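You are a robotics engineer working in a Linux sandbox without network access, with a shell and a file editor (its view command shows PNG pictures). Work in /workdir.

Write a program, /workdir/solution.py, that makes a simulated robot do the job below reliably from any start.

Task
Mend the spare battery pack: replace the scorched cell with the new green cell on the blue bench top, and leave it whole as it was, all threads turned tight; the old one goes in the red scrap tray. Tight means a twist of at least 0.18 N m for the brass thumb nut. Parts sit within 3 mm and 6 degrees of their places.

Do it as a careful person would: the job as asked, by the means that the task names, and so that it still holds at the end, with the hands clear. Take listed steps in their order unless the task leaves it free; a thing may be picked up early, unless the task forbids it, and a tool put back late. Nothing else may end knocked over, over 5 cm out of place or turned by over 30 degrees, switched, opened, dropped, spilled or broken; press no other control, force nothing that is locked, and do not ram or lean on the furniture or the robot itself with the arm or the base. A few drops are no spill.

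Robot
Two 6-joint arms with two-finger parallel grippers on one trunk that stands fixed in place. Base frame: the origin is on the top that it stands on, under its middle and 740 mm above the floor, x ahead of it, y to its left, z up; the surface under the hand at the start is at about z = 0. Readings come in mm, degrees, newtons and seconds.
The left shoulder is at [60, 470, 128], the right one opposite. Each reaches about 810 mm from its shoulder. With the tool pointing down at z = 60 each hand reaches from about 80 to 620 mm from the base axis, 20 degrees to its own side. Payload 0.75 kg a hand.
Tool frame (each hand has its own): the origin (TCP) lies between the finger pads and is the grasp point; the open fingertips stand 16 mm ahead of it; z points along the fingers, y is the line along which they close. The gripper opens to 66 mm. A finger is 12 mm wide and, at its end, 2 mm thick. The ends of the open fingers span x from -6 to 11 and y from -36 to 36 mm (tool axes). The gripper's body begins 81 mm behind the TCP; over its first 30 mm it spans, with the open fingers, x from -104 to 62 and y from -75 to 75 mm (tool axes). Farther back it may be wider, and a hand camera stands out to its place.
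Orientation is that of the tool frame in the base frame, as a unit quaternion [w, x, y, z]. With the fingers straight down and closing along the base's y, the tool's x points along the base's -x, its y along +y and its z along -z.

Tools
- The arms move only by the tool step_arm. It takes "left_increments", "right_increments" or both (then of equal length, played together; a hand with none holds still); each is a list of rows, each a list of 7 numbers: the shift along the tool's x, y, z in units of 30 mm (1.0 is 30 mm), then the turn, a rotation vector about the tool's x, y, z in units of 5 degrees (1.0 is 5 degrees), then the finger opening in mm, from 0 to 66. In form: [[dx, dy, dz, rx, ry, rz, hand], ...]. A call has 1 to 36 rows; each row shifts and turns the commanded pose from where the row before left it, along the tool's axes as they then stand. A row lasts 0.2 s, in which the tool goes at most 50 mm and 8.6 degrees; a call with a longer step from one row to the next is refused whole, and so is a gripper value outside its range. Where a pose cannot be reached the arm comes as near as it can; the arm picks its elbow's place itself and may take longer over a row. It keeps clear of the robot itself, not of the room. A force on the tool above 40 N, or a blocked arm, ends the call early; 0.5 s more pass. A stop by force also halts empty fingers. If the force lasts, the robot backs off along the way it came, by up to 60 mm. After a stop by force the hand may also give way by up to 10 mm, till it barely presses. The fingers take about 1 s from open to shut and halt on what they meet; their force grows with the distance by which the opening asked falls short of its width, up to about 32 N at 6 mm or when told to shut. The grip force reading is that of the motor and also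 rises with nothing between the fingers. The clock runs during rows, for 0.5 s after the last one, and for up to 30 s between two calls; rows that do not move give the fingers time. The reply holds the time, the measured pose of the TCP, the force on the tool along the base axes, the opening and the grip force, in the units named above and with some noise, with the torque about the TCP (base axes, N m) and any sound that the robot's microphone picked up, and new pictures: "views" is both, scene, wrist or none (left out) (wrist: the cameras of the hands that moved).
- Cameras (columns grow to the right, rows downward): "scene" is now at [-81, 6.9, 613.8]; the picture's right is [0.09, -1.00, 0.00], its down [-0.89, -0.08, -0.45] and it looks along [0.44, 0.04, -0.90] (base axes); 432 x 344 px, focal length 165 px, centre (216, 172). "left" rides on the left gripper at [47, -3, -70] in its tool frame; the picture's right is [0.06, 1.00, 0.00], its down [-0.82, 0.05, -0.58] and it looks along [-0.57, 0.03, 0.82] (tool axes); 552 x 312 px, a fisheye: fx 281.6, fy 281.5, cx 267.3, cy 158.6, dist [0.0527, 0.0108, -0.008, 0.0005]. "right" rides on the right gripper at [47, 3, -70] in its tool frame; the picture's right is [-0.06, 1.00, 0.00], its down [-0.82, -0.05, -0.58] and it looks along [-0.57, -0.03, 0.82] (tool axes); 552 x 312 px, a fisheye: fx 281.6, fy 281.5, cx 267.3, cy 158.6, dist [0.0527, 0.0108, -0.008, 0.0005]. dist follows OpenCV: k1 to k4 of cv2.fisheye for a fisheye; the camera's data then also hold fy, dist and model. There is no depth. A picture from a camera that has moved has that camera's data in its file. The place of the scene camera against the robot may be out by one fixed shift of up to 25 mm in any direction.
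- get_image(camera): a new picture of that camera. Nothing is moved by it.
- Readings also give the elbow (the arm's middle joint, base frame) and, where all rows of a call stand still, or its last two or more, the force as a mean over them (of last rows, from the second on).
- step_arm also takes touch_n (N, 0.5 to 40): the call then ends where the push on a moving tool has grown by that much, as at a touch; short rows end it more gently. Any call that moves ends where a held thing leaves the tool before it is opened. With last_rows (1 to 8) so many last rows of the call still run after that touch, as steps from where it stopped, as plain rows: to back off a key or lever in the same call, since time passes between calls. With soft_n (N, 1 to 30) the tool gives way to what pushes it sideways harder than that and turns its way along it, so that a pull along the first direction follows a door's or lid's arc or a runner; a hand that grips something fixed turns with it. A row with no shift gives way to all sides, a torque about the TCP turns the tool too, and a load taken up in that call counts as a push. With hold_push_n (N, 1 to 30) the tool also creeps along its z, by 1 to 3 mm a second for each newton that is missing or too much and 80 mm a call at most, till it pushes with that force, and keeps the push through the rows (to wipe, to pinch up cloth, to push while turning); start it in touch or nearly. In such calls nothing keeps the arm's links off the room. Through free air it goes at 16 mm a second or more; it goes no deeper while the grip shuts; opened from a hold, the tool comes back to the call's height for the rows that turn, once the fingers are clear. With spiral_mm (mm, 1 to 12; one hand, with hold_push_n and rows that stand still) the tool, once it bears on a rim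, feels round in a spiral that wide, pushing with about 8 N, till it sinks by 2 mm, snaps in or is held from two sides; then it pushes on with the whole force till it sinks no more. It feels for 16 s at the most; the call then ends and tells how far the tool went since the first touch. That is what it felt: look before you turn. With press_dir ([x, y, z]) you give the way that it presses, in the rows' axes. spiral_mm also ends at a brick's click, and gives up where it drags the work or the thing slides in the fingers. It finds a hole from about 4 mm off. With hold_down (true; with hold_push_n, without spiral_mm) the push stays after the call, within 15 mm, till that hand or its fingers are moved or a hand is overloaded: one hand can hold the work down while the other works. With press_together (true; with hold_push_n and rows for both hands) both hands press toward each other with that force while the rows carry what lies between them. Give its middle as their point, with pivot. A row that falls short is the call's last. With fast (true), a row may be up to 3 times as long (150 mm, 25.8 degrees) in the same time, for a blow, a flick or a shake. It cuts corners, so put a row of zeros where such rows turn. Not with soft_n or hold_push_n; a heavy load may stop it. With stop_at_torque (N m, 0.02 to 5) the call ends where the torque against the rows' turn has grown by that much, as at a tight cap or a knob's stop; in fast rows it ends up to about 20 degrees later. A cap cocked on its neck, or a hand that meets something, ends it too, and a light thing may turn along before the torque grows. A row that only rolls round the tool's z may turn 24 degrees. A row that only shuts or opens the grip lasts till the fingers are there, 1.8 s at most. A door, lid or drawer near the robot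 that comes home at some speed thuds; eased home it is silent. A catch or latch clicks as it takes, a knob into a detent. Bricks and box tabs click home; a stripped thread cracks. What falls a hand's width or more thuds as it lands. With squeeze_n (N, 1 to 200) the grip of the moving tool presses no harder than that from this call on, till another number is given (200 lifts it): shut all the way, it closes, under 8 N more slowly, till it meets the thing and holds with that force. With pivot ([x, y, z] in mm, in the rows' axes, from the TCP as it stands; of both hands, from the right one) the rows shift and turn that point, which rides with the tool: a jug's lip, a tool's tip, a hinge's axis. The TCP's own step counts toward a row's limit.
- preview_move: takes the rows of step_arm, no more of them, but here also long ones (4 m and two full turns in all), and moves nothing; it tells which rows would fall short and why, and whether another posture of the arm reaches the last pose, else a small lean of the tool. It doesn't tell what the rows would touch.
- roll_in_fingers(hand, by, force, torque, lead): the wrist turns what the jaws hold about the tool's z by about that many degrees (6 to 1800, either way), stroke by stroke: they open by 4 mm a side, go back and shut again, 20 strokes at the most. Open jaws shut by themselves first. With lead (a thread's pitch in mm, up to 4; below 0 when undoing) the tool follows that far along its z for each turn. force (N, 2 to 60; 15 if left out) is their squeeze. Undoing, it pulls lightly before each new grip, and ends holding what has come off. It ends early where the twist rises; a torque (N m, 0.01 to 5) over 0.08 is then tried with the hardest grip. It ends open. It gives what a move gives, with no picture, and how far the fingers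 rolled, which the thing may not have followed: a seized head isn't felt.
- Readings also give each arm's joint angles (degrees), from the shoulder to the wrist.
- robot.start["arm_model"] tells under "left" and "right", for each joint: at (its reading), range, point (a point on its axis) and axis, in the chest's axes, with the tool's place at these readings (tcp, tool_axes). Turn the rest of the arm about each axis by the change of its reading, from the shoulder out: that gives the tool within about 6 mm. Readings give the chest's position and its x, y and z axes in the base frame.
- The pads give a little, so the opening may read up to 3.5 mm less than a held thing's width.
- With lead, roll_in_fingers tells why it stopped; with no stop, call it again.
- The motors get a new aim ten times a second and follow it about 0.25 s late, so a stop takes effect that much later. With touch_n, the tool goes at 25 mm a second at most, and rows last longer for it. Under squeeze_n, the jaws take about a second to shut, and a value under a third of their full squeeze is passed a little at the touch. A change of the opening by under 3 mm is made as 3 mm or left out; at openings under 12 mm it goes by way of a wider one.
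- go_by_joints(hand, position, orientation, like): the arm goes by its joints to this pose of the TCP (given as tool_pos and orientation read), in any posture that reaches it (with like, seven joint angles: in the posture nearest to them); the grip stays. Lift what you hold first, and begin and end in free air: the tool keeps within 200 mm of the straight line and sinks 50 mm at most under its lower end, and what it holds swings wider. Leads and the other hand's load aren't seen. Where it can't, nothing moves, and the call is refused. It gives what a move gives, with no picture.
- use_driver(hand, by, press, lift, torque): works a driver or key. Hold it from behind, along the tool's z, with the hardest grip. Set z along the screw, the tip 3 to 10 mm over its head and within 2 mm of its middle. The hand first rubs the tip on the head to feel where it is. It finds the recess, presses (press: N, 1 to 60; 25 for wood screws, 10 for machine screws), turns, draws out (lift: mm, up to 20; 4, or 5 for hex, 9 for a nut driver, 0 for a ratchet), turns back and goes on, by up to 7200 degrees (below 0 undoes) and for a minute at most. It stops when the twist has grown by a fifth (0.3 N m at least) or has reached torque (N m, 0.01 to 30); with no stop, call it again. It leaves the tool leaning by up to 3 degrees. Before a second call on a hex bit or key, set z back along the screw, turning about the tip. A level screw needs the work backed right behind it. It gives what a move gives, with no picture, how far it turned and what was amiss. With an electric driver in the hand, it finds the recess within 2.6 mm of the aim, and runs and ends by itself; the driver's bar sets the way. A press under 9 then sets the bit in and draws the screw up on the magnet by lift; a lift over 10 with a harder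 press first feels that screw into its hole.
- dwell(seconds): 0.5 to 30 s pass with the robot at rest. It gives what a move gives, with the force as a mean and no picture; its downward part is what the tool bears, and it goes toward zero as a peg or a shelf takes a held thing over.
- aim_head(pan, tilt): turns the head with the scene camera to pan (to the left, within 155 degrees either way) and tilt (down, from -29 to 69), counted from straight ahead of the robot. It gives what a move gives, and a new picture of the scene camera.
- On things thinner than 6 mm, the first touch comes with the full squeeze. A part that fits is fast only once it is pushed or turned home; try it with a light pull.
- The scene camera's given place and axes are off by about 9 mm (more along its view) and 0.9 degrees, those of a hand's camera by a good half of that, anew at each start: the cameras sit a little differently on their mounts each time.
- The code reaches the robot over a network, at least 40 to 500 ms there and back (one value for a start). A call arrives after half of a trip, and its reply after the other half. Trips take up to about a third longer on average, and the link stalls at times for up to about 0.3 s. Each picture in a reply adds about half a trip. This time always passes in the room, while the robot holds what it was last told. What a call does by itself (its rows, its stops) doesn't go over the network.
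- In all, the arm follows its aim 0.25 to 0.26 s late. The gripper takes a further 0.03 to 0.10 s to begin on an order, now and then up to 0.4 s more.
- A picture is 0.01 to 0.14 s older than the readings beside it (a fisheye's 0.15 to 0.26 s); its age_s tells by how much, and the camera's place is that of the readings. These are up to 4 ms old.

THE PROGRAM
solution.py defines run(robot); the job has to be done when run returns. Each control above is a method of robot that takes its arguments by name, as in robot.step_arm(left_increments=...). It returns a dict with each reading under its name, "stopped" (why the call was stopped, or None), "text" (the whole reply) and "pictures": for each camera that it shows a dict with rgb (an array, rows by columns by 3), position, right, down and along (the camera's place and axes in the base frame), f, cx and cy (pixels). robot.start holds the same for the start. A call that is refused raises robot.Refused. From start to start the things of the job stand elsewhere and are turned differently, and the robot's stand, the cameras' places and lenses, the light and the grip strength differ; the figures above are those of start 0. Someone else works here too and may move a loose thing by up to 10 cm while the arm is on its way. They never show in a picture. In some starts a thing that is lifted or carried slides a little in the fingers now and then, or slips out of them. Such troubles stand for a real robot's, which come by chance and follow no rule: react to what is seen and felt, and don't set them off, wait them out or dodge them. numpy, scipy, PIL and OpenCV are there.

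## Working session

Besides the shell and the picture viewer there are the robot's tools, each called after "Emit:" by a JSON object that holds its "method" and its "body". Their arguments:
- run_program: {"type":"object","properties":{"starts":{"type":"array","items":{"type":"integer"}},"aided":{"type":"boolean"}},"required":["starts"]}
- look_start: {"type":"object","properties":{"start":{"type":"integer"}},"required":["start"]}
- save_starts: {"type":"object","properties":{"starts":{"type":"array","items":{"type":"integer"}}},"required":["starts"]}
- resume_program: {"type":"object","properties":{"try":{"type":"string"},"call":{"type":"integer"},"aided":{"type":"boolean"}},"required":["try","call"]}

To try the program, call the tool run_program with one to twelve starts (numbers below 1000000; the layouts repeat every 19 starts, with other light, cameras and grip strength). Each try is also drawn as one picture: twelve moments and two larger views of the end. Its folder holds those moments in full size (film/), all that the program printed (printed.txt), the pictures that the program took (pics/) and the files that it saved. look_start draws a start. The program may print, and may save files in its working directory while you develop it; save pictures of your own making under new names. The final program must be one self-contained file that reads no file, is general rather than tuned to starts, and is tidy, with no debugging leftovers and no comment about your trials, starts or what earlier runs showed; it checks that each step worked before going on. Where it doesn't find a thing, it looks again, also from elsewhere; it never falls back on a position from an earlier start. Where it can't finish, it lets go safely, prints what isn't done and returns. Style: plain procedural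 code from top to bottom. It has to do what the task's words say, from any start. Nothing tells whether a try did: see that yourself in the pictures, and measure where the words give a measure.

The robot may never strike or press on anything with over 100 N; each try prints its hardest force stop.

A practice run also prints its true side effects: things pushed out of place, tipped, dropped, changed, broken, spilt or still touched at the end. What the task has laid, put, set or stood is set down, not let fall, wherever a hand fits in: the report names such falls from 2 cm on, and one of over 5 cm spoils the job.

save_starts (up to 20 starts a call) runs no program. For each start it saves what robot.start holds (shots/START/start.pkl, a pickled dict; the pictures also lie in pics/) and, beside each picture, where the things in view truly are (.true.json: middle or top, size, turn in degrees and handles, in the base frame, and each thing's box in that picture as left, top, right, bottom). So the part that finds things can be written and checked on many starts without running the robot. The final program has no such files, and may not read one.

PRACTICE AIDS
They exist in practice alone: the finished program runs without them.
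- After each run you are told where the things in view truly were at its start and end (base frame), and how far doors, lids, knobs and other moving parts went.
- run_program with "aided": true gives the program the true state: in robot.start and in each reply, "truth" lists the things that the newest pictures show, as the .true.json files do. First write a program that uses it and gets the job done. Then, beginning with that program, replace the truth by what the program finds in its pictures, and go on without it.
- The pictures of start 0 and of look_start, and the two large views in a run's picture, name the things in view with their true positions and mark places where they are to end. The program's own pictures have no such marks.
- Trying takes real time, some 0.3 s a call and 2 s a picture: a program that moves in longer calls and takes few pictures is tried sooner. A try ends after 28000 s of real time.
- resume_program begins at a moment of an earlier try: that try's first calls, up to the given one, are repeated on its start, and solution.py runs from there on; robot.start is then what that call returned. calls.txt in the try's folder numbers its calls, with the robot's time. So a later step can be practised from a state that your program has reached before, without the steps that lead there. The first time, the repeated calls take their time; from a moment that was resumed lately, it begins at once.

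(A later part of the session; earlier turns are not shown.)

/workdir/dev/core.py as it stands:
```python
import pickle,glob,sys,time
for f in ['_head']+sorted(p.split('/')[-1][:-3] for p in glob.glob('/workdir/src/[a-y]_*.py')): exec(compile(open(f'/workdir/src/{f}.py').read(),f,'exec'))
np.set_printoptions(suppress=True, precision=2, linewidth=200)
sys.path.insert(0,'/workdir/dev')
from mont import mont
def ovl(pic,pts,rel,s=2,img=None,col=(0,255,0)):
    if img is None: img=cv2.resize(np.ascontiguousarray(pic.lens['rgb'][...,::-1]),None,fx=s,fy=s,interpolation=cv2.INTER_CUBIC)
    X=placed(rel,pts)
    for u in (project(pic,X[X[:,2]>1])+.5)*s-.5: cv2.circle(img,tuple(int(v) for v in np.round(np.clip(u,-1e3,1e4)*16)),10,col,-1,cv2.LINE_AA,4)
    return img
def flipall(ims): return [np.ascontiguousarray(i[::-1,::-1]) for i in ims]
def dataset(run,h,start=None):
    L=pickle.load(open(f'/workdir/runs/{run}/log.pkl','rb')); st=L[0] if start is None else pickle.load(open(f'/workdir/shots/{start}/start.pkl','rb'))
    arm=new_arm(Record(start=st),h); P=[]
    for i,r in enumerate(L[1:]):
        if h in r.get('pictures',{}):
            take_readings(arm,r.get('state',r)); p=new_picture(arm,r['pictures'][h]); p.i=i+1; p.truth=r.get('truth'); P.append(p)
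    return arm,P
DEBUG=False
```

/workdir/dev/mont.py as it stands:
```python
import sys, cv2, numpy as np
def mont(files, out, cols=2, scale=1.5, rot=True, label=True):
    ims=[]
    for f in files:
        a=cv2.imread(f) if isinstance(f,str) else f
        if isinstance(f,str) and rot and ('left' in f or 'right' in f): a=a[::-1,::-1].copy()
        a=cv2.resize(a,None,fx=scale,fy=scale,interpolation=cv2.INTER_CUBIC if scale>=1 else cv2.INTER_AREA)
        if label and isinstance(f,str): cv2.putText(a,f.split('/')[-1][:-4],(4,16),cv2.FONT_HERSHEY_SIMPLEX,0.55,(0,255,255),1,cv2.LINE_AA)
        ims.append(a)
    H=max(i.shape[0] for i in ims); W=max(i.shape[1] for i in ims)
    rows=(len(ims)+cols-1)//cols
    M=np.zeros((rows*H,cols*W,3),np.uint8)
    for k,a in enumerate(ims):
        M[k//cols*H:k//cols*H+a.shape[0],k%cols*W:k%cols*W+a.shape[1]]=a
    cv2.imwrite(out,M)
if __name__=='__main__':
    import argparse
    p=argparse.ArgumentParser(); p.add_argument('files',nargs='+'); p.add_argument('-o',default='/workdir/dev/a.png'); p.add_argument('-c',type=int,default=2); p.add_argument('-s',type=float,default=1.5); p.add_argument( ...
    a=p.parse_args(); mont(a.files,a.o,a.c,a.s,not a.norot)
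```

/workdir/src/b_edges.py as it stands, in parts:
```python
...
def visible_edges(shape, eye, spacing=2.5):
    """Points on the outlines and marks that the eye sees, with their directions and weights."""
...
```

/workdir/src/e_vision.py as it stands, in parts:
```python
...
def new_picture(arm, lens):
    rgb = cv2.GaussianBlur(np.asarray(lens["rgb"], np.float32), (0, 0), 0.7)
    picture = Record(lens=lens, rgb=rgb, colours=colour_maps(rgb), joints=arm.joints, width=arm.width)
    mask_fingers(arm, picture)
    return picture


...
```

```bash
cd /workdir; cat runs/019_start1/printed.txt | cut -c1-200 | head -190; ls runs/019_start1/pics | wc -l
```

```text
== 0 look round call 0 t 0.0 cpu 1
  [7] l pack [252.7 160.1  -0. ] 49.2 d  0.82/0.98/199 0.82/0.98/196 0.43/0.77/45 e [ 0.84 -0.01 -0.25 -2.66  0.14 -1.91]
  [9] l pack [253.3 161.5  -0. ] 49.6 d [ 0.58  1.41 -0.   -0.03  0.05  0.38] 0.88/0.95/431t 0.88/0.95/432 0.88/0.95/431 e [ 1.01  0.3  -0.18 -2.9   0.19 -1.32]
  [11] l pack [254.  162.1  -0. ] 49.9 d [ 0.72  0.57  0.    0.03 -0.01  0.32] 0.85/0.89/300t 0.85/0.89/302 0.85/0.89/301 e [ 1.06  0.2  -0.09 -3.06  0.08 -0.92]
  [13] l pack [254.  161.4  -0. ] 49.8 d [ 0.04 -0.74  0.   -0.04 -0.   -0.15] 0.85/0.83/383t 0.86/0.84/391 0.85/0.84/384 e [ 1.01  0.21 -0.07 -2.91 -0.03 -1.09]
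  [15] l pack [254.  161.3   0. ] 49.8 d [-0.   -0.04  0.01 -0.01  0.    0.01] 0.88/0.81/447t 0.88/0.81/445 0.88/0.81/442 e [ 1.05  0.16 -0.11 -2.99  0.   -1.12]
  [17] l pack [254.2 161.3   0. ] 49.8 d [ 0.18 -0.05 -0.   -0.01 -0.    0.02] 0.83/0.92/227t 0.83/0.92/229 0.83/0.92/228 e [ 1.13  0.26 -0.16 -3.02 -0.05 -1.04]
  [19] l pack [254.2 161.2   0. ] 49.8 d [ 0.04 -0.03  0.    0.01 -0.01  0.01] 0.80/0.93/273t 0.80/0.93/277 0.81/0.93/275 e [ 1.13  0.26 -0.18 -3.02 -0.09 -1.03]
  [28] r pack [253.4 158.7  -0. ] 50.5 d [-0.85 -2.6  -0.01  0.02 -0.    0.68] 0.86/0.59/454 0.86/0.59/458 0.86/0.59/455 e [-0.05 -0.19 -0.31 -1.37  0.95 -0.22]
  [30] r pack [255.1 157.9  -0. ] 49.5 d [ 1.68 -0.79 -0.02  0.06  0.   -0.96] 0.82/0.60/386t 0.84/0.60/402 0.84/0.60/398 e [ 0.36 -0.29 -0.11 -1.8   0.84  1.24]
  [32] r NO pack 0.89/0.24/435t 0.89/0.23/436 0.89/0.22/434
  [34] r pack [255.4 158.3  -0. ] 49.5 d [ 0.3   0.47 -0.    0.01 -0.   -0.06] 0.87/0.59/461t 0.88/0.58/465 0.87/0.58/465 e [ 0.44 -0.23 -0.18 -1.77  0.75  1.33]
  [36] r pack [255.4 158.2  -0. ] 49.4 d [ 0.07 -0.11  0.    0.   -0.   -0.07] 0.88/0.60/460t 0.89/0.60/464 0.89/0.60/461 e [ 0.45 -0.22 -0.2  -1.75  0.72  1.38]
  [38] r NO pack 0.85/0.27/415t 0.84/0.27/408 0.84/0.26/412
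== 1 take off a nut call 38 t 103.7 cpu 41
  [42] l pack [255.2 158.3  -0. ] 49.2 d [-0.29  0.09 -0.03  0.   -0.02 -0.25] 0.83/0.93/279t 0.88/0.92/319 0.88/0.92/317 e [ 1.21  0.39 -0.34 -3.1  -0.16 -1.47]
  [47] l settle 1 [ 0.03 -0.09 -0.51  0.27  0.28  0.06] F [-0.2, 0.0, 1.8]
  [48] l pack [254.8 158.4  -0. ] 49.1 d [-0.37  0.04  0.02  0.02  0.02 -0.06] 0.87/0.95/244t 0.87/0.95/252 0.87/0.95/251 e [ 1.27  0.49 -0.43 -3.12 -0.08 -1.5 ]
  [50] l settle glide [ 0.8   0.51  0.48 -0.11 -0.16  0.13] F [1.2, -0.6, 1.4]
  [76] l pack [254.8 158.4  -0. ] 49.1 d [-0.03  0.03 -0.   -0.   -0.    0.03] 0.78/0.95/189t 0.55/0.95/97 0.55/0.95/96 e [ 1.28  0.5  -0.43 -3.12 -0.06 -1.51]
  [76] l nut [194.6  90.7 119.9] 49.1 d [ 0.    1.95 -2.07  0.17  0.16 -0.  ] 0.73/1.00/36 0.67/1.00/30
  [76] nut height [-91.6    1.8  119.88] True
  [79] l pack [254.5 158.9  -0. ] 48.9 d [-0.29  0.56 -0.02 -0.09 -0.03 -0.23] 0.79/0.94/216 0.80/0.94/220 0.79/0.94/215 e [ 1.28  0.53 -0.45 -3.12  0.01 -1.52]
  [88] l settle 3 [-1.07 -0.16  0.41  0.06 -0.13  0.1 ] F [0.8, -0.9, 3.3]
  [89] l pack [254.5 158.9   0.1] 49.2 d [ 0.02 -0.07  0.13 -0.24 -0.1   0.28] 0.80/0.95/202 0.74/0.95/174t 0.79/0.95/195 e [ 1.27  0.57 -0.46 -3.12  0.07 -1.52]
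  [91] l settle glide [ 0.18 -0.21  0.52 -0.12 -0.37 -0.16] F [0.1, -1.0, 1.8]
  [105] l pack [254.4 158.9   0.1] 49.2 d [-0.12 -0.   -0.    0.01  0.    0.03] 0.81/0.97/211t 0.82/0.97/213 0.81/0.97/211 e [ 1.26  0.57 -0.46 -3.12  0.06 -1.52]
  [105] l nut [194.   89.9 119.9] 49.2 d [-0.03  0.07 -2.5   0.16  0.19 -0.  ] 0.68/1.00/31 0.68/1.00/31
  [105] nut height [-92.02   0.37 119.44] True
  [108] l pack [254.8 158.9   0. ] 49.1 d [ 0.46  0.02 -0.07  0.05  0.02 -0.12] 0.85/0.93/253 0.86/0.93/256 0.85/0.93/254 e [ 1.27  0.55 -0.47 -3.12  0.05 -1.52]
  [112] l settle 1 [-0.34  0.22  1.5  -0.04 -0.15 -0.07] F [1.2, -4.3, 1.8]
  [113] l pack [254.7 159.    0. ] 49.1 d [-0.09  0.07  0.03 -0.01 -0.02  0.05] 0.82/0.95/216t 0.83/0.95/218 0.83/0.95/217 e [ 1.27  0.58 -0.48 -3.11  0.07 -1.52]
  [115] l settle glide [ 0.62 -0.    5.53 -0.49 -0.46 -0.07] F [-0.3, -1.1, 2.0]
  [118] l pack [254.7 158.8   0. ] 49.1 d [ 0.   -0.12 -0.    0.01  0.01  0.01] 0.84/0.94/240t 0.86/0.94/251 0.85/0.94/249 e [ 1.26  0.56 -0.5  -3.13  0.1  -1.52]
  [122] l settle 1 [-0.   -0.16 -1.28 -0.04  0.1   0.01] F [1.6, -5.2, 1.9]
  [123] l pack [254.7 158.8   0. ] 49.2 d [-0.05  0.   -0.01 -0.01 -0.    0.02] 0.80/0.95/205t 0.81/0.95/208 0.80/0.95/207 e [ 1.26  0.58 -0.48 -3.13  0.11 -1.52]
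  [125] l settle glide [ 0.95  0.72  4.79 -0.77 -0.51 -0.06] F [1.2, -0.6, 1.7]
  [128] l pack [254.8 158.8   0. ] 49.1 d [ 0.11 -0.06  0.01  0.01  0.01 -0.04] 0.85/0.93/260t 0.86/0.93/266 0.86/0.93/266 e [ 1.27  0.57 -0.5  -3.1   0.13 -1.52]
  [133] l settle 1 [ 0.06 -0.02  0.37 -0.27  0.03 -0.07] F [1.3, -3.0, 1.9]
  [134] l pack [254.6 158.9   0. ] 49.1 d [-0.17  0.1   0.    0.    0.01  0.02] 0.82/0.94/216t 0.82/0.94/218 0.82/0.94/217 e [ 1.26  0.61 -0.53 -3.11  0.15 -1.55]
  [136] l settle glide [ 1.78  0.46  1.59 -0.34 -0.34  0.24] F [0.7, -0.5, 2.0]
  [150] l pack [254.5 158.9   0. ] 49.2 d [-0.16  0.06 -0.    0.   -0.    0.03] 0.80/0.97/204t 0.79/0.97/199 0.79/0.96/200 e [ 1.25  0.61 -0.54 -3.11  0.14 -1.54]
  [150] l nut [194.2  89.8 121. ] 49.2 d [ 0.03 -0.1  -1.29  0.11  0.11 -0.  ] 0.68/1.00/31 0.68/1.00/31
  [150] nut height [-92.32  -0.22 120.69] True
  [153] l pack [254.8 158.7  -0.1] 49.2 d [ 0.32 -0.28 -0.11  0.12  0.01  0.  ] 0.89/0.94/265 0.89/0.94/268 0.89/0.94/265 e [ 1.24  0.57 -0.56 -3.09  0.1  -1.54]
  [157] l settle 1 [ 0.84  0.5  -0.17 -0.33 -0.16  0.04] F [0.9, -4.5, 1.0]
  [158] l pack [254.8 158.8  -0.1] 49.2 d [ 0.03  0.12 -0.01  0.   -0.03 -0.  ] 0.87/0.94/247t 0.87/0.94/250 0.87/0.94/248 e [ 1.24  0.58 -0.57 -3.07  0.12 -1.52]
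  [159] l settle glide [ 0.82  0.49 15.44 -0.66 -0.22 -0.04] F [0.1, -1.2, 2.4]
  [162] l pack [254.8 158.8  -0.1] 49.1 d [-0.   -0.01 -0.    0.01 -0.   -0.03] 0.91/0.92/305t 0.91/0.92/307 0.91/0.92/306 e [ 1.24  0.57 -0.58 -3.07  0.11 -1.52]
  [167] l settle 1 [-0.64 -0.38 -0.25 -0.21 -0.15 -0.04] F [0.8, -0.2, 1.8]
  [168] l pack [254.8 158.7  -0.1] 49.1 d [-0.04 -0.03 -0.01 -0.01 -0.01  0.  ] 0.85/0.95/237t 0.86/0.95/241 0.85/0.95/240 e [ 1.22  0.57 -0.55 -3.06  0.12 -1.52]
  [170] l settle glide [ 0.9  -0.12  0.52 -0.09 -0.15 -0.08] F [0.8, -1.3, 2.4]
  [181] l pack [254.7 158.8  -0.1] 49.2 d [-0.07  0.05 -0.   -0.   -0.    0.03] 0.86/0.97/235t 0.85/0.97/232 0.85/0.97/232 e [ 1.22  0.58 -0.56 -3.06  0.13 -1.52]
  [181] l nut [194.3  89.4 121.4] 49.2 d [ 0.02 -0.05 -0.55  0.08  0.13 -0.  ] 0.66/1.00/30 0.65/1.00/29
  [181] nut height [-92.06  -0.2  121.44] True
  [185] l pack [254.8 159.3  -0.1] 49.2 d [0.08 0.56 0.02 0.08 0.06 0.01] 0.83/0.98/168 0.83/0.98/168 0.82/0.98/166 e [ 1.23  0.56 -0.56 -3.08  0.05 -1.49]
  [190] l settle 1 [-0.66  0.07  0.77 -0.12  0.37  0.01] F [0.8, -3.9, 1.3]
  [191] l pack [254.8 159.3  -0. ] 49.1 d [ 0.03 -0.03  0.03  0.03  0.02 -0.03] 0.76/0.96/127t 0.76/0.96/131 0.76/0.96/128 e [ 1.23  0.57 -0.56 -3.08  0.02 -1.48]
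  [192] l settle glide [ 0.48  0.23 14.72 -0.62 -0.16 -0.06] F [0.5, -2.0, 1.5]
  [195] l pack [254.8 159.3  -0. ] 49.2 d [-0.01 -0.    0.    0.01  0.    0.04] 0.82/0.97/166t 0.83/0.97/167 0.82/0.97/165 e [ 1.23  0.55 -0.57 -3.07 -0.01 -1.47]
  [199] l settle 1 [-0.25 -0.37 -0.63 -0.18  0.12 -0.02] F [-0.6, -0.7, 2.1]
  [200] l pack [254.8 159.2  -0. ] 49.2 d [ 0.02 -0.06 -0.    0.01  0.01 -0.  ] 0.77/0.95/129t 0.78/0.95/134 0.78/0.95/131 e [ 1.22  0.54 -0.57 -3.06 -0.03 -1.46]
  [202] l settle glide [ 1.1   0.48  0.44  0.28 -0.15  0.09] F [0.8, -0.2, 1.9]
  [204] l hold nut w 24.3 [-2.05 -0.27  1.2   0.04 -4.23 -0.  ] 0.82/1.00/45 0.79/1.00/41 0.79/1.00/39
  [206] l hold nut w 24.3 [-0.04  0.09  0.2   0.15  0.01  0.03] 0.78/1.00/42
  [210] l hold nut w 24.3 [-0.03 -0.17  0.03 -0.12 -0.06 -0.03] 0.75/1.00/38
  [213] l settle glide [-0.42  0.08 -0.48  0.07 -0.12 -0.14] F [0.0, -0.7, 2.1]
  [216] l nut [ 70.4 202.   -0.5] 9.8 d [ 0.75  1.89  0.52 -0.27  0.23 -0.02] 0.78/1.00/45 0.78/1.00/45 0.00/1.00/0
== 2 take off a nut call 216 t 451.8 cpu 100
  [220] l pack [255.3 160.1  -0. ] 49.2 d [ 0.54  0.87  0.03 -0.01  0.02  0.02] 0.90/0.94/313 0.90/0.94/314 0.90/0.94/313 e [ 1.25  0.56 -0.54 -3.09 -0.04 -1.46]
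  [225] l settle 1 [ 0.24 -0.04 -1.18  0.02  0.06  0.18] F [0.0, -0.6, 2.0]
  [226] l pack [255.2 160.1   0. ] 49.2 d [-0.16 -0.03  0.01 -0.01  0.01 -0.  ] 0.90/0.91/338t 0.90/0.91/337 0.90/0.91/337 e [ 1.23  0.59 -0.54 -3.1  -0.03 -1.46]
  [228] l settle glide [ 0.8   0.35  1.17  0.04 -0.15  0.16] F [-1.3, -1.0, 2.6]
  [254] l pack [255.3 160.1   0. ] 49.2 d [ 0.09 -0.03  0.01  0.    0.01  0.01] 0.82/0.92/261t 0.82/0.92/261 0.81/0.92/255 e [ 1.24  0.6  -0.53 -3.11 -0.04 -1.46]
  [254] l nut [315.3 229.8 121.8] 49.2 d [-0.08  0.08 -0.17  0.04  0.01 -0.  ] 0.62/1.00/27 0.62/1.00/27
  [254] nut height [ 92.13   0.54 121.82] True
  [258] l pack [254.4 161.5  -0.1] 49.2 d [-0.9   1.4  -0.11 -0.03 -0.03 -0.03] 0.85/0.85/272 0.85/0.85/273 0.85/0.85/272 e [ 1.23  0.59 -0.56 -3.09  0.01 -1.46]
  [263] l settle 1 [ 0.06 -0.16  1.9  -0.29 -0.08  0.  ] F [0.9, -1.7, 1.5]
  [264] l pack [254.3 161.3  -0.1] 49.2 d [-0.1  -0.15 -0.02 -0.03  0.01 -0.01] 0.79/0.87/192t 0.79/0.87/193 0.79/0.87/190 e [ 1.2   0.58 -0.55 -3.1   0.02 -1.47]
  [266] l settle glide [0.61 0.51 1.43 0.07 0.   0.16] F [0.2, -1.0, 2.3]
  [268] l hold nut w 24.3 [-2.97 -0.52  2.72  0.09 -4.14 -0.01] 0.75/1.00/42 0.78/1.00/41 0.74/1.00/41
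  [270] l hold nut w 24.3 [ 0.71  0.1  -0.53 -0.1   2.47 -0.  ] 0.75/1.00/39 0.62/1.00/34 0.76/1.00/35
  [274] l hold nut w 24.3 [-0.11 -0.01  0.1   0.05 -0.11  0.  ] 0.74/1.00/41 0.69/1.00/38 0.75/1.00/37
  [277] l settle glide [ 0.33  0.1  -0.08 -0.01  0.22  0.23] F [0.9, 0.4, 2.5]
  [280] l nut [357.7 371.4   0.2] 70.2 d [-2.53  1.29  0.73  0.06 -0.06 -0.01] 0.77/1.00/41 0.79/1.00/43 0.00/1.00/0
== 3 take off the hood call 280 t 580.5 cpu 115
  [284] l pack [255.4 160.3  -0.1] 49.2 d [ 1.14 -0.98  0.01 -0.01  0.    0.  ] 0.89/0.95/130 0.89/0.95/130 0.88/0.95/128 e [ 1.21  0.58 -0.55 -3.11  0.03 -1.47]
  [289] l settle 1 [-0.81 -0.2   0.06  0.13 -0.06  0.05] F [0.0, -0.8, 2.4]
  [290] l pack [255.6 160.5  -0.1] 49.1 d [ 0.14  0.13 -0.01 -0.01 -0.   -0.06] 0.90/0.95/133t 0.91/0.95/134 0.91/0.95/134 e [ 1.22  0.57 -0.54 -3.11  0.03 -1.46]
  [292] l settle glide [ 0.06  0.15  0.68  0.01 -0.34 -0.23] F [-0.1, -0.4, 2.0]
  [294] l hold hood w 54.7 [-0.01  0.18 -0.    0.04 -0.04  0.02] 0.93/0.95/199
  [296] l hold hood w 54.7 [-0.18  0.27  0.02 -0.18 -0.04  0.02] 0.94/0.90/199
  [300] l hold hood w 54.7 [-0.11 -0.06  0.05  0.05  0.12 -0.02] 0.94/0.95/201
  [303] l settle glide [ 0.24 -0.14  0.56 -0.08  0.   -0.29] F [-0.7, 0.3, 1.1]
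  [306] l hood [340.4 490.1   0. ] 150.1 d [ 0.17  0.4  -0.05  0.04 -0.06  0.35] 0.98/0.99/139 0.98/0.99/139 0.98/0.99/139
== 4 take off the board call 306 t 618.3 cpu 121
  [310] l pack [254.9 161.   -0.1] 49.2 d [-0.65  0.57  0.01 -0.09 -0.09  0.1 ] 0.76/0.80/339 0.77/0.80/341 0.76/0.80/340 e [ 1.21  0.6  -0.52 -3.08  0.12 -1.46]
  [315] l settle 1 [-0.45 -0.33 -0.6   0.02  0.09 -0.38] F [1.3, -1.8, 1.8]
  [316] l pack [254.8 160.9  -0.1] 49.2 d [-0.15 -0.09 -0.03 -0.01 -0.01 -0.01] 0.73/0.67/317t 0.78/0.67/346 0.78/0.67/343 e [ 1.2   0.59 -0.52 -3.08  0.13 -1.46]
  [318] l settle glide [ 0.81 -0.1   1.19 -0.08 -0.31 -0.07] F [1.2, 0.0, 2.5]
  [320] l hold board w 23.2 [-0.19  0.93 -0.2   0.01  0.2  -0.22] 0.77/0.63/141
  [322] l hold board w 23.2 [ 0.02 -0.01 -0.12  0.25  0.01  0.06] 0.80/0.70/152
  [326] l hold board w 22.8 [-0.09  0.   -0.    0.01  0.04 -0.03] 0.77/0.76/149
  [329] l settle glide [ 0.12  0.33  0.37  0.09 -0.19  0.31] F [0.4, 0.5, 1.2]
  [332] l board [300.6 680.9   0.1] 150.5 d [0.39 0.55 0.24 0.01 0.37 0.15] 0.90/0.88/173 0.90/0.88/174 0.90/0.88/172
== 5 take off the spacer call 332 t 659.5 cpu 132
  [337] l pack [254.7 161.2  -0.2] 49.2 d [-0.05  0.23 -0.06 -0.   -0.01  0.04] 0.87/0.85/314 0.86/0.85/315 0.87/0.85/315 e [ 1.2   0.58 -0.53 -3.08  0.14 -1.46]
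  [342] l settle 1 [-0.26  0.58 -0.01  0.09  0.14  0.08] F [0.0, -0.6, 2.7]
  [343] l pack [254.7 161.1  -0.2] 49.2 d [-0.03 -0.04 -0.03 -0.01 -0.01 -0.05] 0.83/0.54/291t 0.81/0.54/289 0.81/0.54/287 e [ 1.19  0.57 -0.51 -3.07  0.15 -1.45]
  [345] l settle glide [ 0.34  0.48  0.33  0.19  0.1  -0.13] F [0.9, 0.1, 1.5]
  [347] l hold spacer w 43.3 [-0.07  0.49  0.23  0.18 -0.03  0.12] 0.89/0.92/314
  [349] l hold spacer w 43.3 [-0.07 -0.01  0.11  0.16 -0.07  0.04] 0.89/0.90/309
  [353] l hold spacer w 43.3 [-0.02  0.02 -0.05 -0.09 -0.   -0.05] 0.90/0.82/314
  [356] l settle glide [ 0.29 -0.14 -0.13 -0.19 -0.32 -0.  ] F [0.2, -0.9, 2.0]
  [359] l spacer [480.3 329.9  -0.8] 40.1 d [-0.05  0.13 -0.17 -0.03  0.24  0.08] 0.98/1.00/230 0.98/1.00/230 0.98/1.00/229
== 6 exchange the cells call 359 t 700.9 cpu 141
  [362] l pack [254.1 160.4  -0.2] 49.2 d [-0.6  -0.73  0.06  0.08  0.04 -0.03] 0.90/0.89/615 0.91/0.89/617 0.90/0.89/615 e [ 1.18  0.57 -0.52 -3.06  0.05 -1.45]
  [362] slots {'red': array([ 0.,  0.,  0., 30.]), 'dark': array([ 0., 30.,  0.,  0.]), 'seen': array([30., 30., 30., 30.])}
  [366] l pack [254.8 160.3  -0.1] 49.2 d [ 0.73 -0.12  0.02  0.    0.05  0.08] 0.88/0.75/308t 0.89/0.75/318 0.89/0.75/315 e [ 1.25  0.59 -0.49 -3.11  0.01 -1.37]
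  [371] l settle 1 [ 0.54  0.62 -2.17  0.18  0.22  0.15] F [0.5, -1.6, 2.5]
  [372] l pack [255.  160.3  -0.1] 49.2 d [ 0.16 -0.01 -0.01 -0.01  0.01 -0.02] 0.90/0.40/288t 0.90/0.40/290 0.48/0.37/90 e [ 1.26  0.56 -0.48 -3.14 -0.01 -1.37]
  [374] l settle glide [ 1.07  0.89  1.58 -0.13 -0.21  0.02] F [0.0, -0.7, 2.4]
  [376] l hold old cell w 31.2 NO 0.63/0.33/51 0.61/0.16/47 0.49/0.20/36
  [377] l hold old cell w 31.2 NO 0.63/0.30/50 0.49/0.22/36 0.62/0.14/49
  [379] l hold old cell w 31.2 NO 0.89/-0.04/105
  [380] l hold old cell w 31.2 NO 0.89/-0.01/106
  [385] l hold old cell w 31.2 NO 0.90/0.30/110
  [386] l hold old cell w 31.2 NO 0.90/0.32/110
  [388] r NO old cell 0.72/0.05/58 0.77/-0.05/66
  [390] r NO old cell 0.76/-0.02/65 0.75/-0.02/65
  [392] r NO old cell 0.82/-0.21/76 0.73/-0.10/60
  [394] r NO old cell 0.75/0.07/63 0.76/0.07/65
Stopped: the right hand does not see the old cell. Not done: exchange the cells, put back the spacer, put back the board, put back the hood, screw on a nut, screw on a nut.
end call 394 t 757.2
174
```

View /workdir/runs/019_start1/film.png

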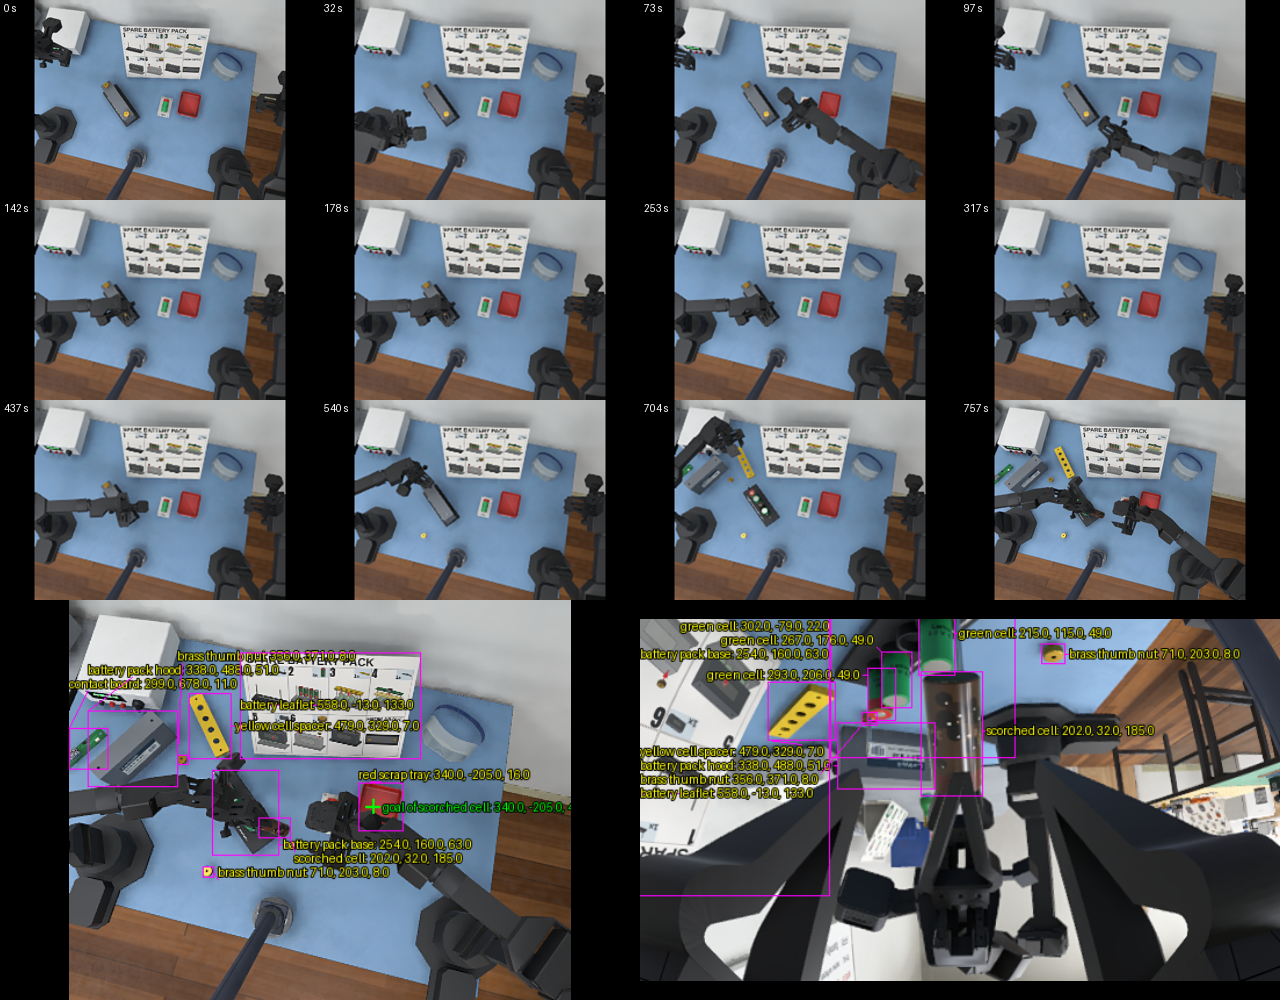

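```bash
cd /workdir; sed -n 150,172p runs/019_start1/calls.txt | cut -c1-260; ls runs/019_start1 | head -30; ls runs/019_start1/pics | head -8; cat runs/019_start1/pics/$(ls runs/019_start1/pics | sed -n 9p)
```

```text
150 345.1 s step_arm
151 348.6 s step_arm
152 349.5 s step_arm
153 350.3 s step_arm
154 353.0 s go_by_joints
155 353.8 s go_by_joints
156 354.6 s go_by_joints
157 355.4 s go_by_joints
158 356.1 s step_arm
159 358.5 s go_by_joints
160 359.7 s step_arm
161 360.5 s step_arm
162 361.3 s step_arm
163 363.6 s step_arm
164 364.4 s go_by_joints
165 365.2 s go_by_joints
166 366.0 s go_by_joints
167 366.8 s go_by_joints
168 367.6 s step_arm
169 370.5 s go_by_joints
170 371.3 s go_by_joints
171 373.3 s step_arm
172 376.7 s step_arm
calls.txt
film
film.png
job0.pkl
job1.pkl
job2.pkl
job3.pkl
job4.pkl
job5.pkl
job6.pkl
pics
pics.pkl
printed.txt
solution.py
000_left.json
000_left.png
000_right.json
000_right.png
000_scene.json
000_scene.png
003_left.json
003_left.png
{"position": [250.4, 298.1, 374.4], "right": [0.9998, -0.0199, -0.0023], "down": [-0.0151, -0.8225, 0.5686], "along": [-0.0132, -0.5684, -0.8226], "f": 281.6, "cx": 267.3, "cy": 158.6, "fy": 281.5, "dist": [0.0527, 0.0108, -0.008, 0.0005], "model": "fisheye", "age_s": 0.245}
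```

```bash
cd /workdir; python3 - <<'E'
import pickle
from types import SimpleNamespace
for s in (1,0,4):
    P=pickle.load(open(f'runs/019_start{s}/pics.pkl','rb'))
    print(len(P))
    for k,p in enumerate(P):
        if p['call']>38 and p['call']<260:
            print(k,p['call'],p['name'],[(t['centre'],t['yaw'],t['tilt']) for t in (p['truth'] or []) if 'nut' in t['name']])
E
```

```text
84
18 42 left [([313.0, 231.0, 124.0], -130.0, 0), ([195.0, 90.0, 124.0], -130.0, 0)]
19 48 left [([313.0, 231.0, 124.0], -130.0, 0), ([195.0, 90.0, 124.0], -130.0, 0)]
20 76 left [([313.0, 231.0, 124.0], -130.0, 0), ([195.0, 90.0, 130.0], 172.0, 0)]
21 79 left [([313.0, 231.0, 124.0], -130.0, 0), ([195.0, 90.0, 130.0], 172.0, 0)]
22 89 left [([313.0, 231.0, 124.0], -130.0, 0), ([195.0, 90.0, 130.0], 172.0, 0)]
23 105 left [([313.0, 231.0, 124.0], -130.0, 0), ([195.0, 90.0, 130.0], -36.0, 0)]
24 108 left [([313.0, 231.0, 124.0], -130.0, 0), ([195.0, 90.0, 130.0], -36.0, 0)]
25 113 left [([313.0, 231.0, 124.0], -130.0, 0), ([195.0, 90.0, 130.0], -36.0, 0)]
26 118 left [([313.0, 231.0, 124.0], -130.0, 0), ([195.0, 90.0, 130.0], -36.0, 0)]
27 123 left [([313.0, 231.0, 124.0], -130.0, 0), ([195.0, 90.0, 130.0], -36.0, 0)]
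28 128 left [([313.0, 231.0, 124.0], -130.0, 0), ([195.0, 90.0, 130.0], -36.0, 0)]
29 134 left [([313.0, 231.0, 124.0], -130.0, 0), ([195.0, 90.0, 130.0], -36.0, 0)]
30 150 left [([313.0, 231.0, 124.0], -130.0, 0), ([195.0, 90.0, 130.0], 121.0, 0)]
31 153 left [([313.0, 231.0, 124.0], -130.0, 0), ([195.0, 90.0, 130.0], 121.0, 0)]
32 158 left [([313.0, 231.0, 124.0], -130.0, 0), ([195.0, 90.0, 130.0], 121.0, 0)]
33 162 left [([313.0, 231.0, 124.0], -130.0, 0), ([195.0, 90.0, 130.0], 121.0, 0)]
34 168 left [([313.0, 231.0, 124.0], -130.0, 0), ([195.0, 90.0, 130.0], 121.0, 0)]
35 181 left [([313.0, 231.0, 124.0], -130.0, 0), ([195.0, 90.0, 130.0], -29.0, 0)]
36 185 left [([313.0, 231.0, 124.0], -130.0, 0), ([195.0, 90.0, 130.0], -29.0, 0)]
37 191 left [([313.0, 231.0, 124.0], -130.0, 0), ([195.0, 90.0, 130.0], -29.0, 0)]
38 195 left [([313.0, 231.0, 124.0], -130.0, 0), ([195.0, 90.0, 130.0], -29.0, 0)]
39 200 left [([313.0, 231.0, 124.0], -130.0, 0), ([195.0, 90.0, 130.0], -29.0, 0)]
40 204 left [([313.0, 231.0, 124.0], -130.0, 0), ([195.0, 90.0, 130.0], -26.0, 0)]
41 206 left [([313.0, 231.0, 124.0], -130.0, 0), ([195.0, 92.0, 146.0], -26.0, 1)]
42 210 left [([313.0, 231.0, 124.0], -130.0, 0), ([70.0, 203.0, 42.0], -66.0, 4)]
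43 216 left [([313.0, 231.0, 124.0], -130.0, 0), ([71.0, 203.0, 8.0], -66.0, 0)]
44 220 left [([313.0, 231.0, 124.0], -130.0, 0), ([71.0, 203.0, 8.0], -66.0, 0)]
45 226 left [([313.0, 231.0, 124.0], -130.0, 0), ([71.0, 203.0, 8.0], -66.0, 0)]
46 254 left [([313.0, 231.0, 130.0], -178.0, 0), ([71.0, 203.0, 8.0], -66.0, 0)]
47 258 left [([313.0, 231.0, 130.0], -178.0, 0), ([71.0, 203.0, 8.0], -66.0, 0)]
35
18 41 right [([183.0, 144.0, 124.0], -95.0, 0), ([166.0, -39.0, 124.0], -95.0, 0)]
19 49 right [([183.0, 144.0, 124.0], -95.0, 0), ([166.0, -39.0, 124.0], -95.0, 0)]
20 54 right [([183.0, 144.0, 124.0], -95.0, 0), ([166.0, -39.0, 124.0], -95.0, 0)]
21 60 right [([183.0, 144.0, 124.0], -95.0, 0), ([166.0, -39.0, 124.0], -95.0, 0)]
22 88 right [([183.0, 144.0, 124.0], -95.0, 0), ([166.0, -40.0, 130.0], -143.0, 0)]
23 91 right [([183.0, 144.0, 124.0], -95.0, 0), ([166.0, -40.0, 130.0], -143.0, 0)]
24 97 right [([183.0, 144.0, 124.0], -95.0, 0), ([166.0, -40.0, 130.0], -143.0, 0)]
25 100 right [([183.0, 144.0, 124.0], -95.0, 0), ([166.0, -40.0, 130.0], -143.0, 0)]
26 106 right [([183.0, 144.0, 124.0], -95.0, 0), ([166.0, -40.0, 130.0], -143.0, 0)]
27 109 right [([183.0, 144.0, 124.0], -95.0, 0), ([166.0, -40.0, 130.0], -143.0, 0)]
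28 115 right [([183.0, 144.0, 124.0], -95.0, 0), ([166.0, -40.0, 130.0], -143.0, 0)]
29 118 right [([183.0, 144.0, 124.0], -95.0, 0), ([166.0, -40.0, 130.0], -143.0, 0)]
30 124 right [([183.0, 144.0, 124.0], -95.0, 0), ([166.0, -40.0, 130.0], -143.0, 0)]
31 127 right [([183.0, 144.0, 124.0], -95.0, 0), ([166.0, -40.0, 130.0], -143.0, 0)]
32 133 right [([183.0, 144.0, 124.0], -95.0, 0), ([166.0, -40.0, 130.0], -143.0, 0)]
33 136 right [([183.0, 144.0, 124.0], -95.0, 0), ([166.0, -40.0, 130.0], -143.0, 0)]
34 142 right [([183.0, 144.0, 124.0], -95.0, 0), ([166.0, -40.0, 130.0], -143.0, 0)]
33
18 42 left [([149.0, 164.0, 124.0], -51.0, 0), ([264.0, 21.0, 124.0], -51.0, 0)]
19 48 left [([149.0, 164.0, 124.0], -51.0, 0), ([264.0, 21.0, 124.0], -51.0, 0)]
20 76 left [([149.0, 165.0, 130.0], -119.0, 0), ([264.0, 21.0, 124.0], -51.0, 0)]
21 79 left [([149.0, 165.0, 130.0], -119.0, 0), ([264.0, 21.0, 124.0], -51.0, 0)]
22 81 left [([149.0, 165.0, 130.0], -119.0, 0), ([264.0, 21.0, 124.0], -51.0, 0)]
23 83 left [([149.0, 165.0, 130.0], -119.0, 0), ([264.0, 21.0, 124.0], -51.0, 0)]
24 85 left [([149.0, 165.0, 130.0], -119.0, 0), ([264.0, 21.0, 124.0], -51.0, 0)]
25 87 left [([149.0, 165.0, 130.0], -119.0, 0), ([264.0, 21.0, 124.0], -51.0, 0)]
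26 93 left [([149.0, 165.0, 130.0], -119.0, 0), ([264.0, 21.0, 124.0], -51.0, 0)]
27 96 left [([149.0, 165.0, 130.0], -119.0, 0), ([264.0, 21.0, 124.0], -51.0, 0)]
28 102 left [([149.0, 165.0, 130.0], -119.0, 0), ([264.0, 21.0, 124.0], -51.0, 0)]
29 105 left [([149.0, 165.0, 130.0], -119.0, 0), ([264.0, 21.0, 124.0], -51.0, 0)]
30 107 left [([149.0, 165.0, 130.0], -119.0, 0), ([264.0, 21.0, 124.0], -51.0, 0)]
31 109 left [([149.0, 165.0, 130.0], -119.0, 0), ([264.0, 21.0, 124.0], -51.0, 0)]
32 115 left [([149.0, 165.0, 130.0], -119.0, 0), ([264.0, 21.0, 124.0], -51.0, 0)]
```

```bash
cd /workdir; cat >> dev/core.py <<'E'
import json,os,builtins
for _n in ('log_note','log_call','log_fits','log_hold','log_settle'): globals()[_n]=lambda *a,**k: None
def run_job(run,step):
    return pickle.load(open(f'/workdir/runs/{run}/job{step}.pkl','rb'))[0]
def run_pics(run):
    out={}
    for p in pickle.load(open(f'/workdir/runs/{run}/pics.pkl','rb')): out[p['call']]=p
    return out
def run_picture(run,call,arm=None,P=None):
    P=P or run_pics(run); p=P[call]
    if arm is None:
        job=run_job(run,sorted(int(f.split('job')[-1][:-4]) for f in glob.glob(f'/workdir/runs/{run}/job*.pkl'))[0]); arm=getattr(job,p['name'])
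    f=f"/workdir/runs/{run}/pics/{call:03d}_{p['name']}"
    if not os.path.exists(f+'.json'):
        fs=sorted(x for x in glob.glob(f'/workdir/runs/{run}/pics/*.json') if 'true' not in x and not x.split('/')[-1].startswith('000'))
        f=fs[len(fs)-len(P)+sorted(P).index(call)][:-5]
    lens=json.load(open(f+'.json')); lens['rgb']=cv2.imread(f+'.png')[...,::-1]
    arm.joints,arm.width,arm.errors,arm.hold=p['joints'],p['width'],p['errors'].copy(),p['hold']
    pic=new_picture(arm,lens); pic.info=p; pic.file=f
    return arm,pic
def show_fits(run,calls,cols=2,s=1.5,plain=False):
    P=run_pics(run); ims=[]
    for c in calls:
        arm,pic=run_picture(run,c,P=P); img=ovl(pic,np.zeros((0,3)),np.eye(4),s)
        for name,shape,rel,prior in ([] if plain else pic.info.get('fits',[])):
            r=rel if rel is not None else prior
            if r is None: continue
            pts=visible_edges(shape,inv(r)[:3,3],3)[0]; img=ovl(pic,pts,r,s,img,(0,255,0) if rel is not None else (0,0,255))
        img=flipall([img])[0]; cv2.putText(img,f'{run} {c}',(4,16),cv2.FONT_HERSHEY_SIMPLEX,0.5,(0,255,255),1); ims.append(img)
    mont(ims,'/workdir/dev/a.png',cols,1)
E
cat > dev/sf.py <<'E'
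import sys; exec(open('/workdir/dev/core.py').read())
import argparse
p=argparse.ArgumentParser(); p.add_argument('run'); p.add_argument('calls',nargs='+',type=int); p.add_argument('-c',type=int,default=2); p.add_argument('-s',type=float,default=1.5); p.add_argument('-p',action='store_true')
a=p.parse_args(); os.path.exists('/workdir/dev/a.png') and os.remove('/workdir/dev/a.png'); show_fits(a.run,a.calls,a.c,a.s,a.p)
E
ls runs/019_start4/pics | grep png | tr '\n' ' '; python3 dev/sf.py 019_start4 48 76 79 87 93 109
```

```text
000_left.png 000_right.png 000_scene.png 004_left.png 006_left.png 009_left.png 012_left.png 015_left.png 018_left.png 021_left.png 024_left.png 027_left.png 031_right.png 034_right.png 036_right.png 039_right.png 042_right.png 045_right.png 048_right.png 051_right.png 054_right.png 060_left.png 067_left.png 102_left.png 106_left.png 108_left.png 111_left.png 113_left.png 116_left.png 122_left.png 125_left.png 132_left.png 135_left.png 138_left.png 140_left.png 147_left.png 
```

View /workdir/dev/a.png

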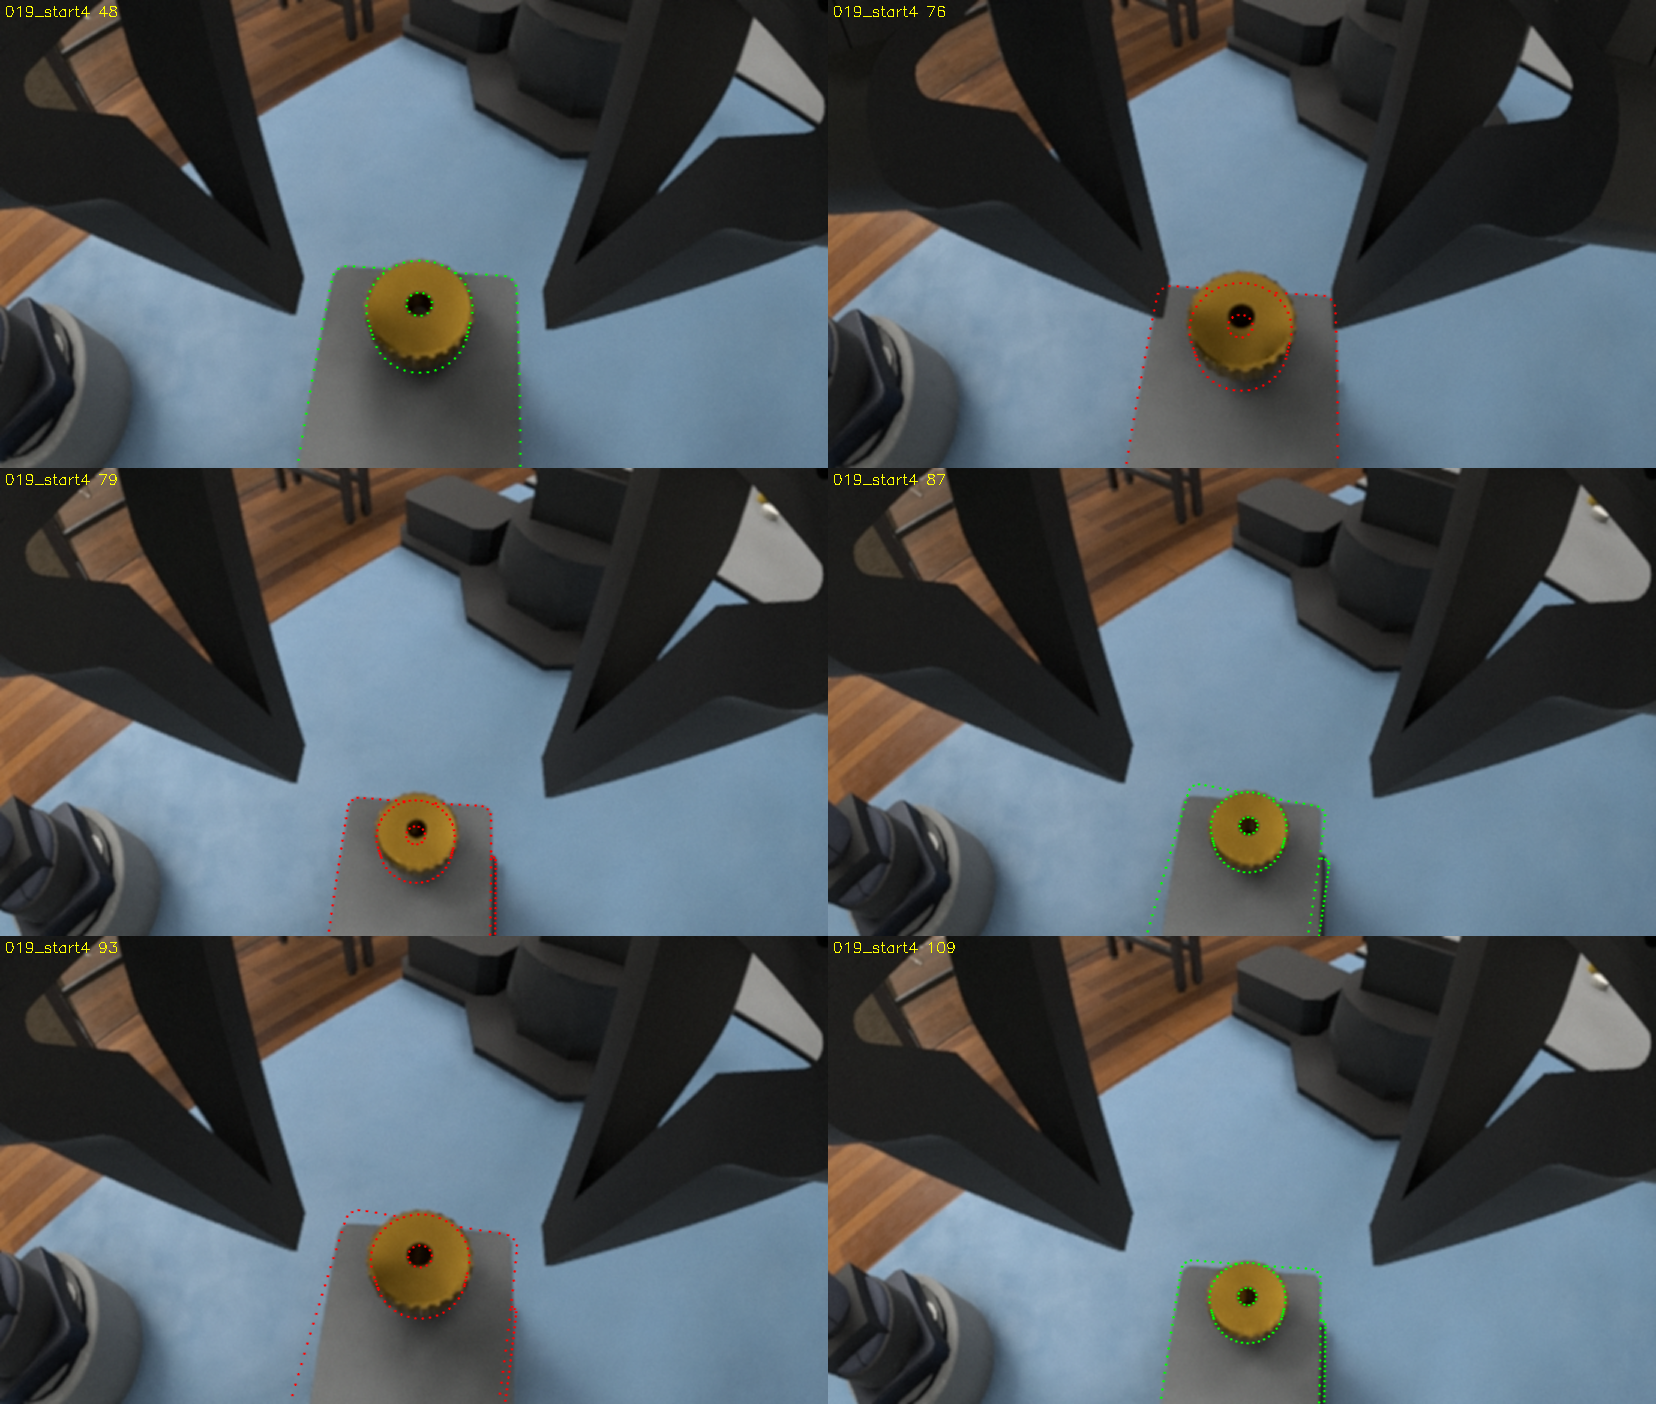

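```bash
cd /workdir; python3 dev/sf.py 019_start1 32 362 372 376 379 385 388 392 -c 2 -s 1.3
```

```text
(no output)
```

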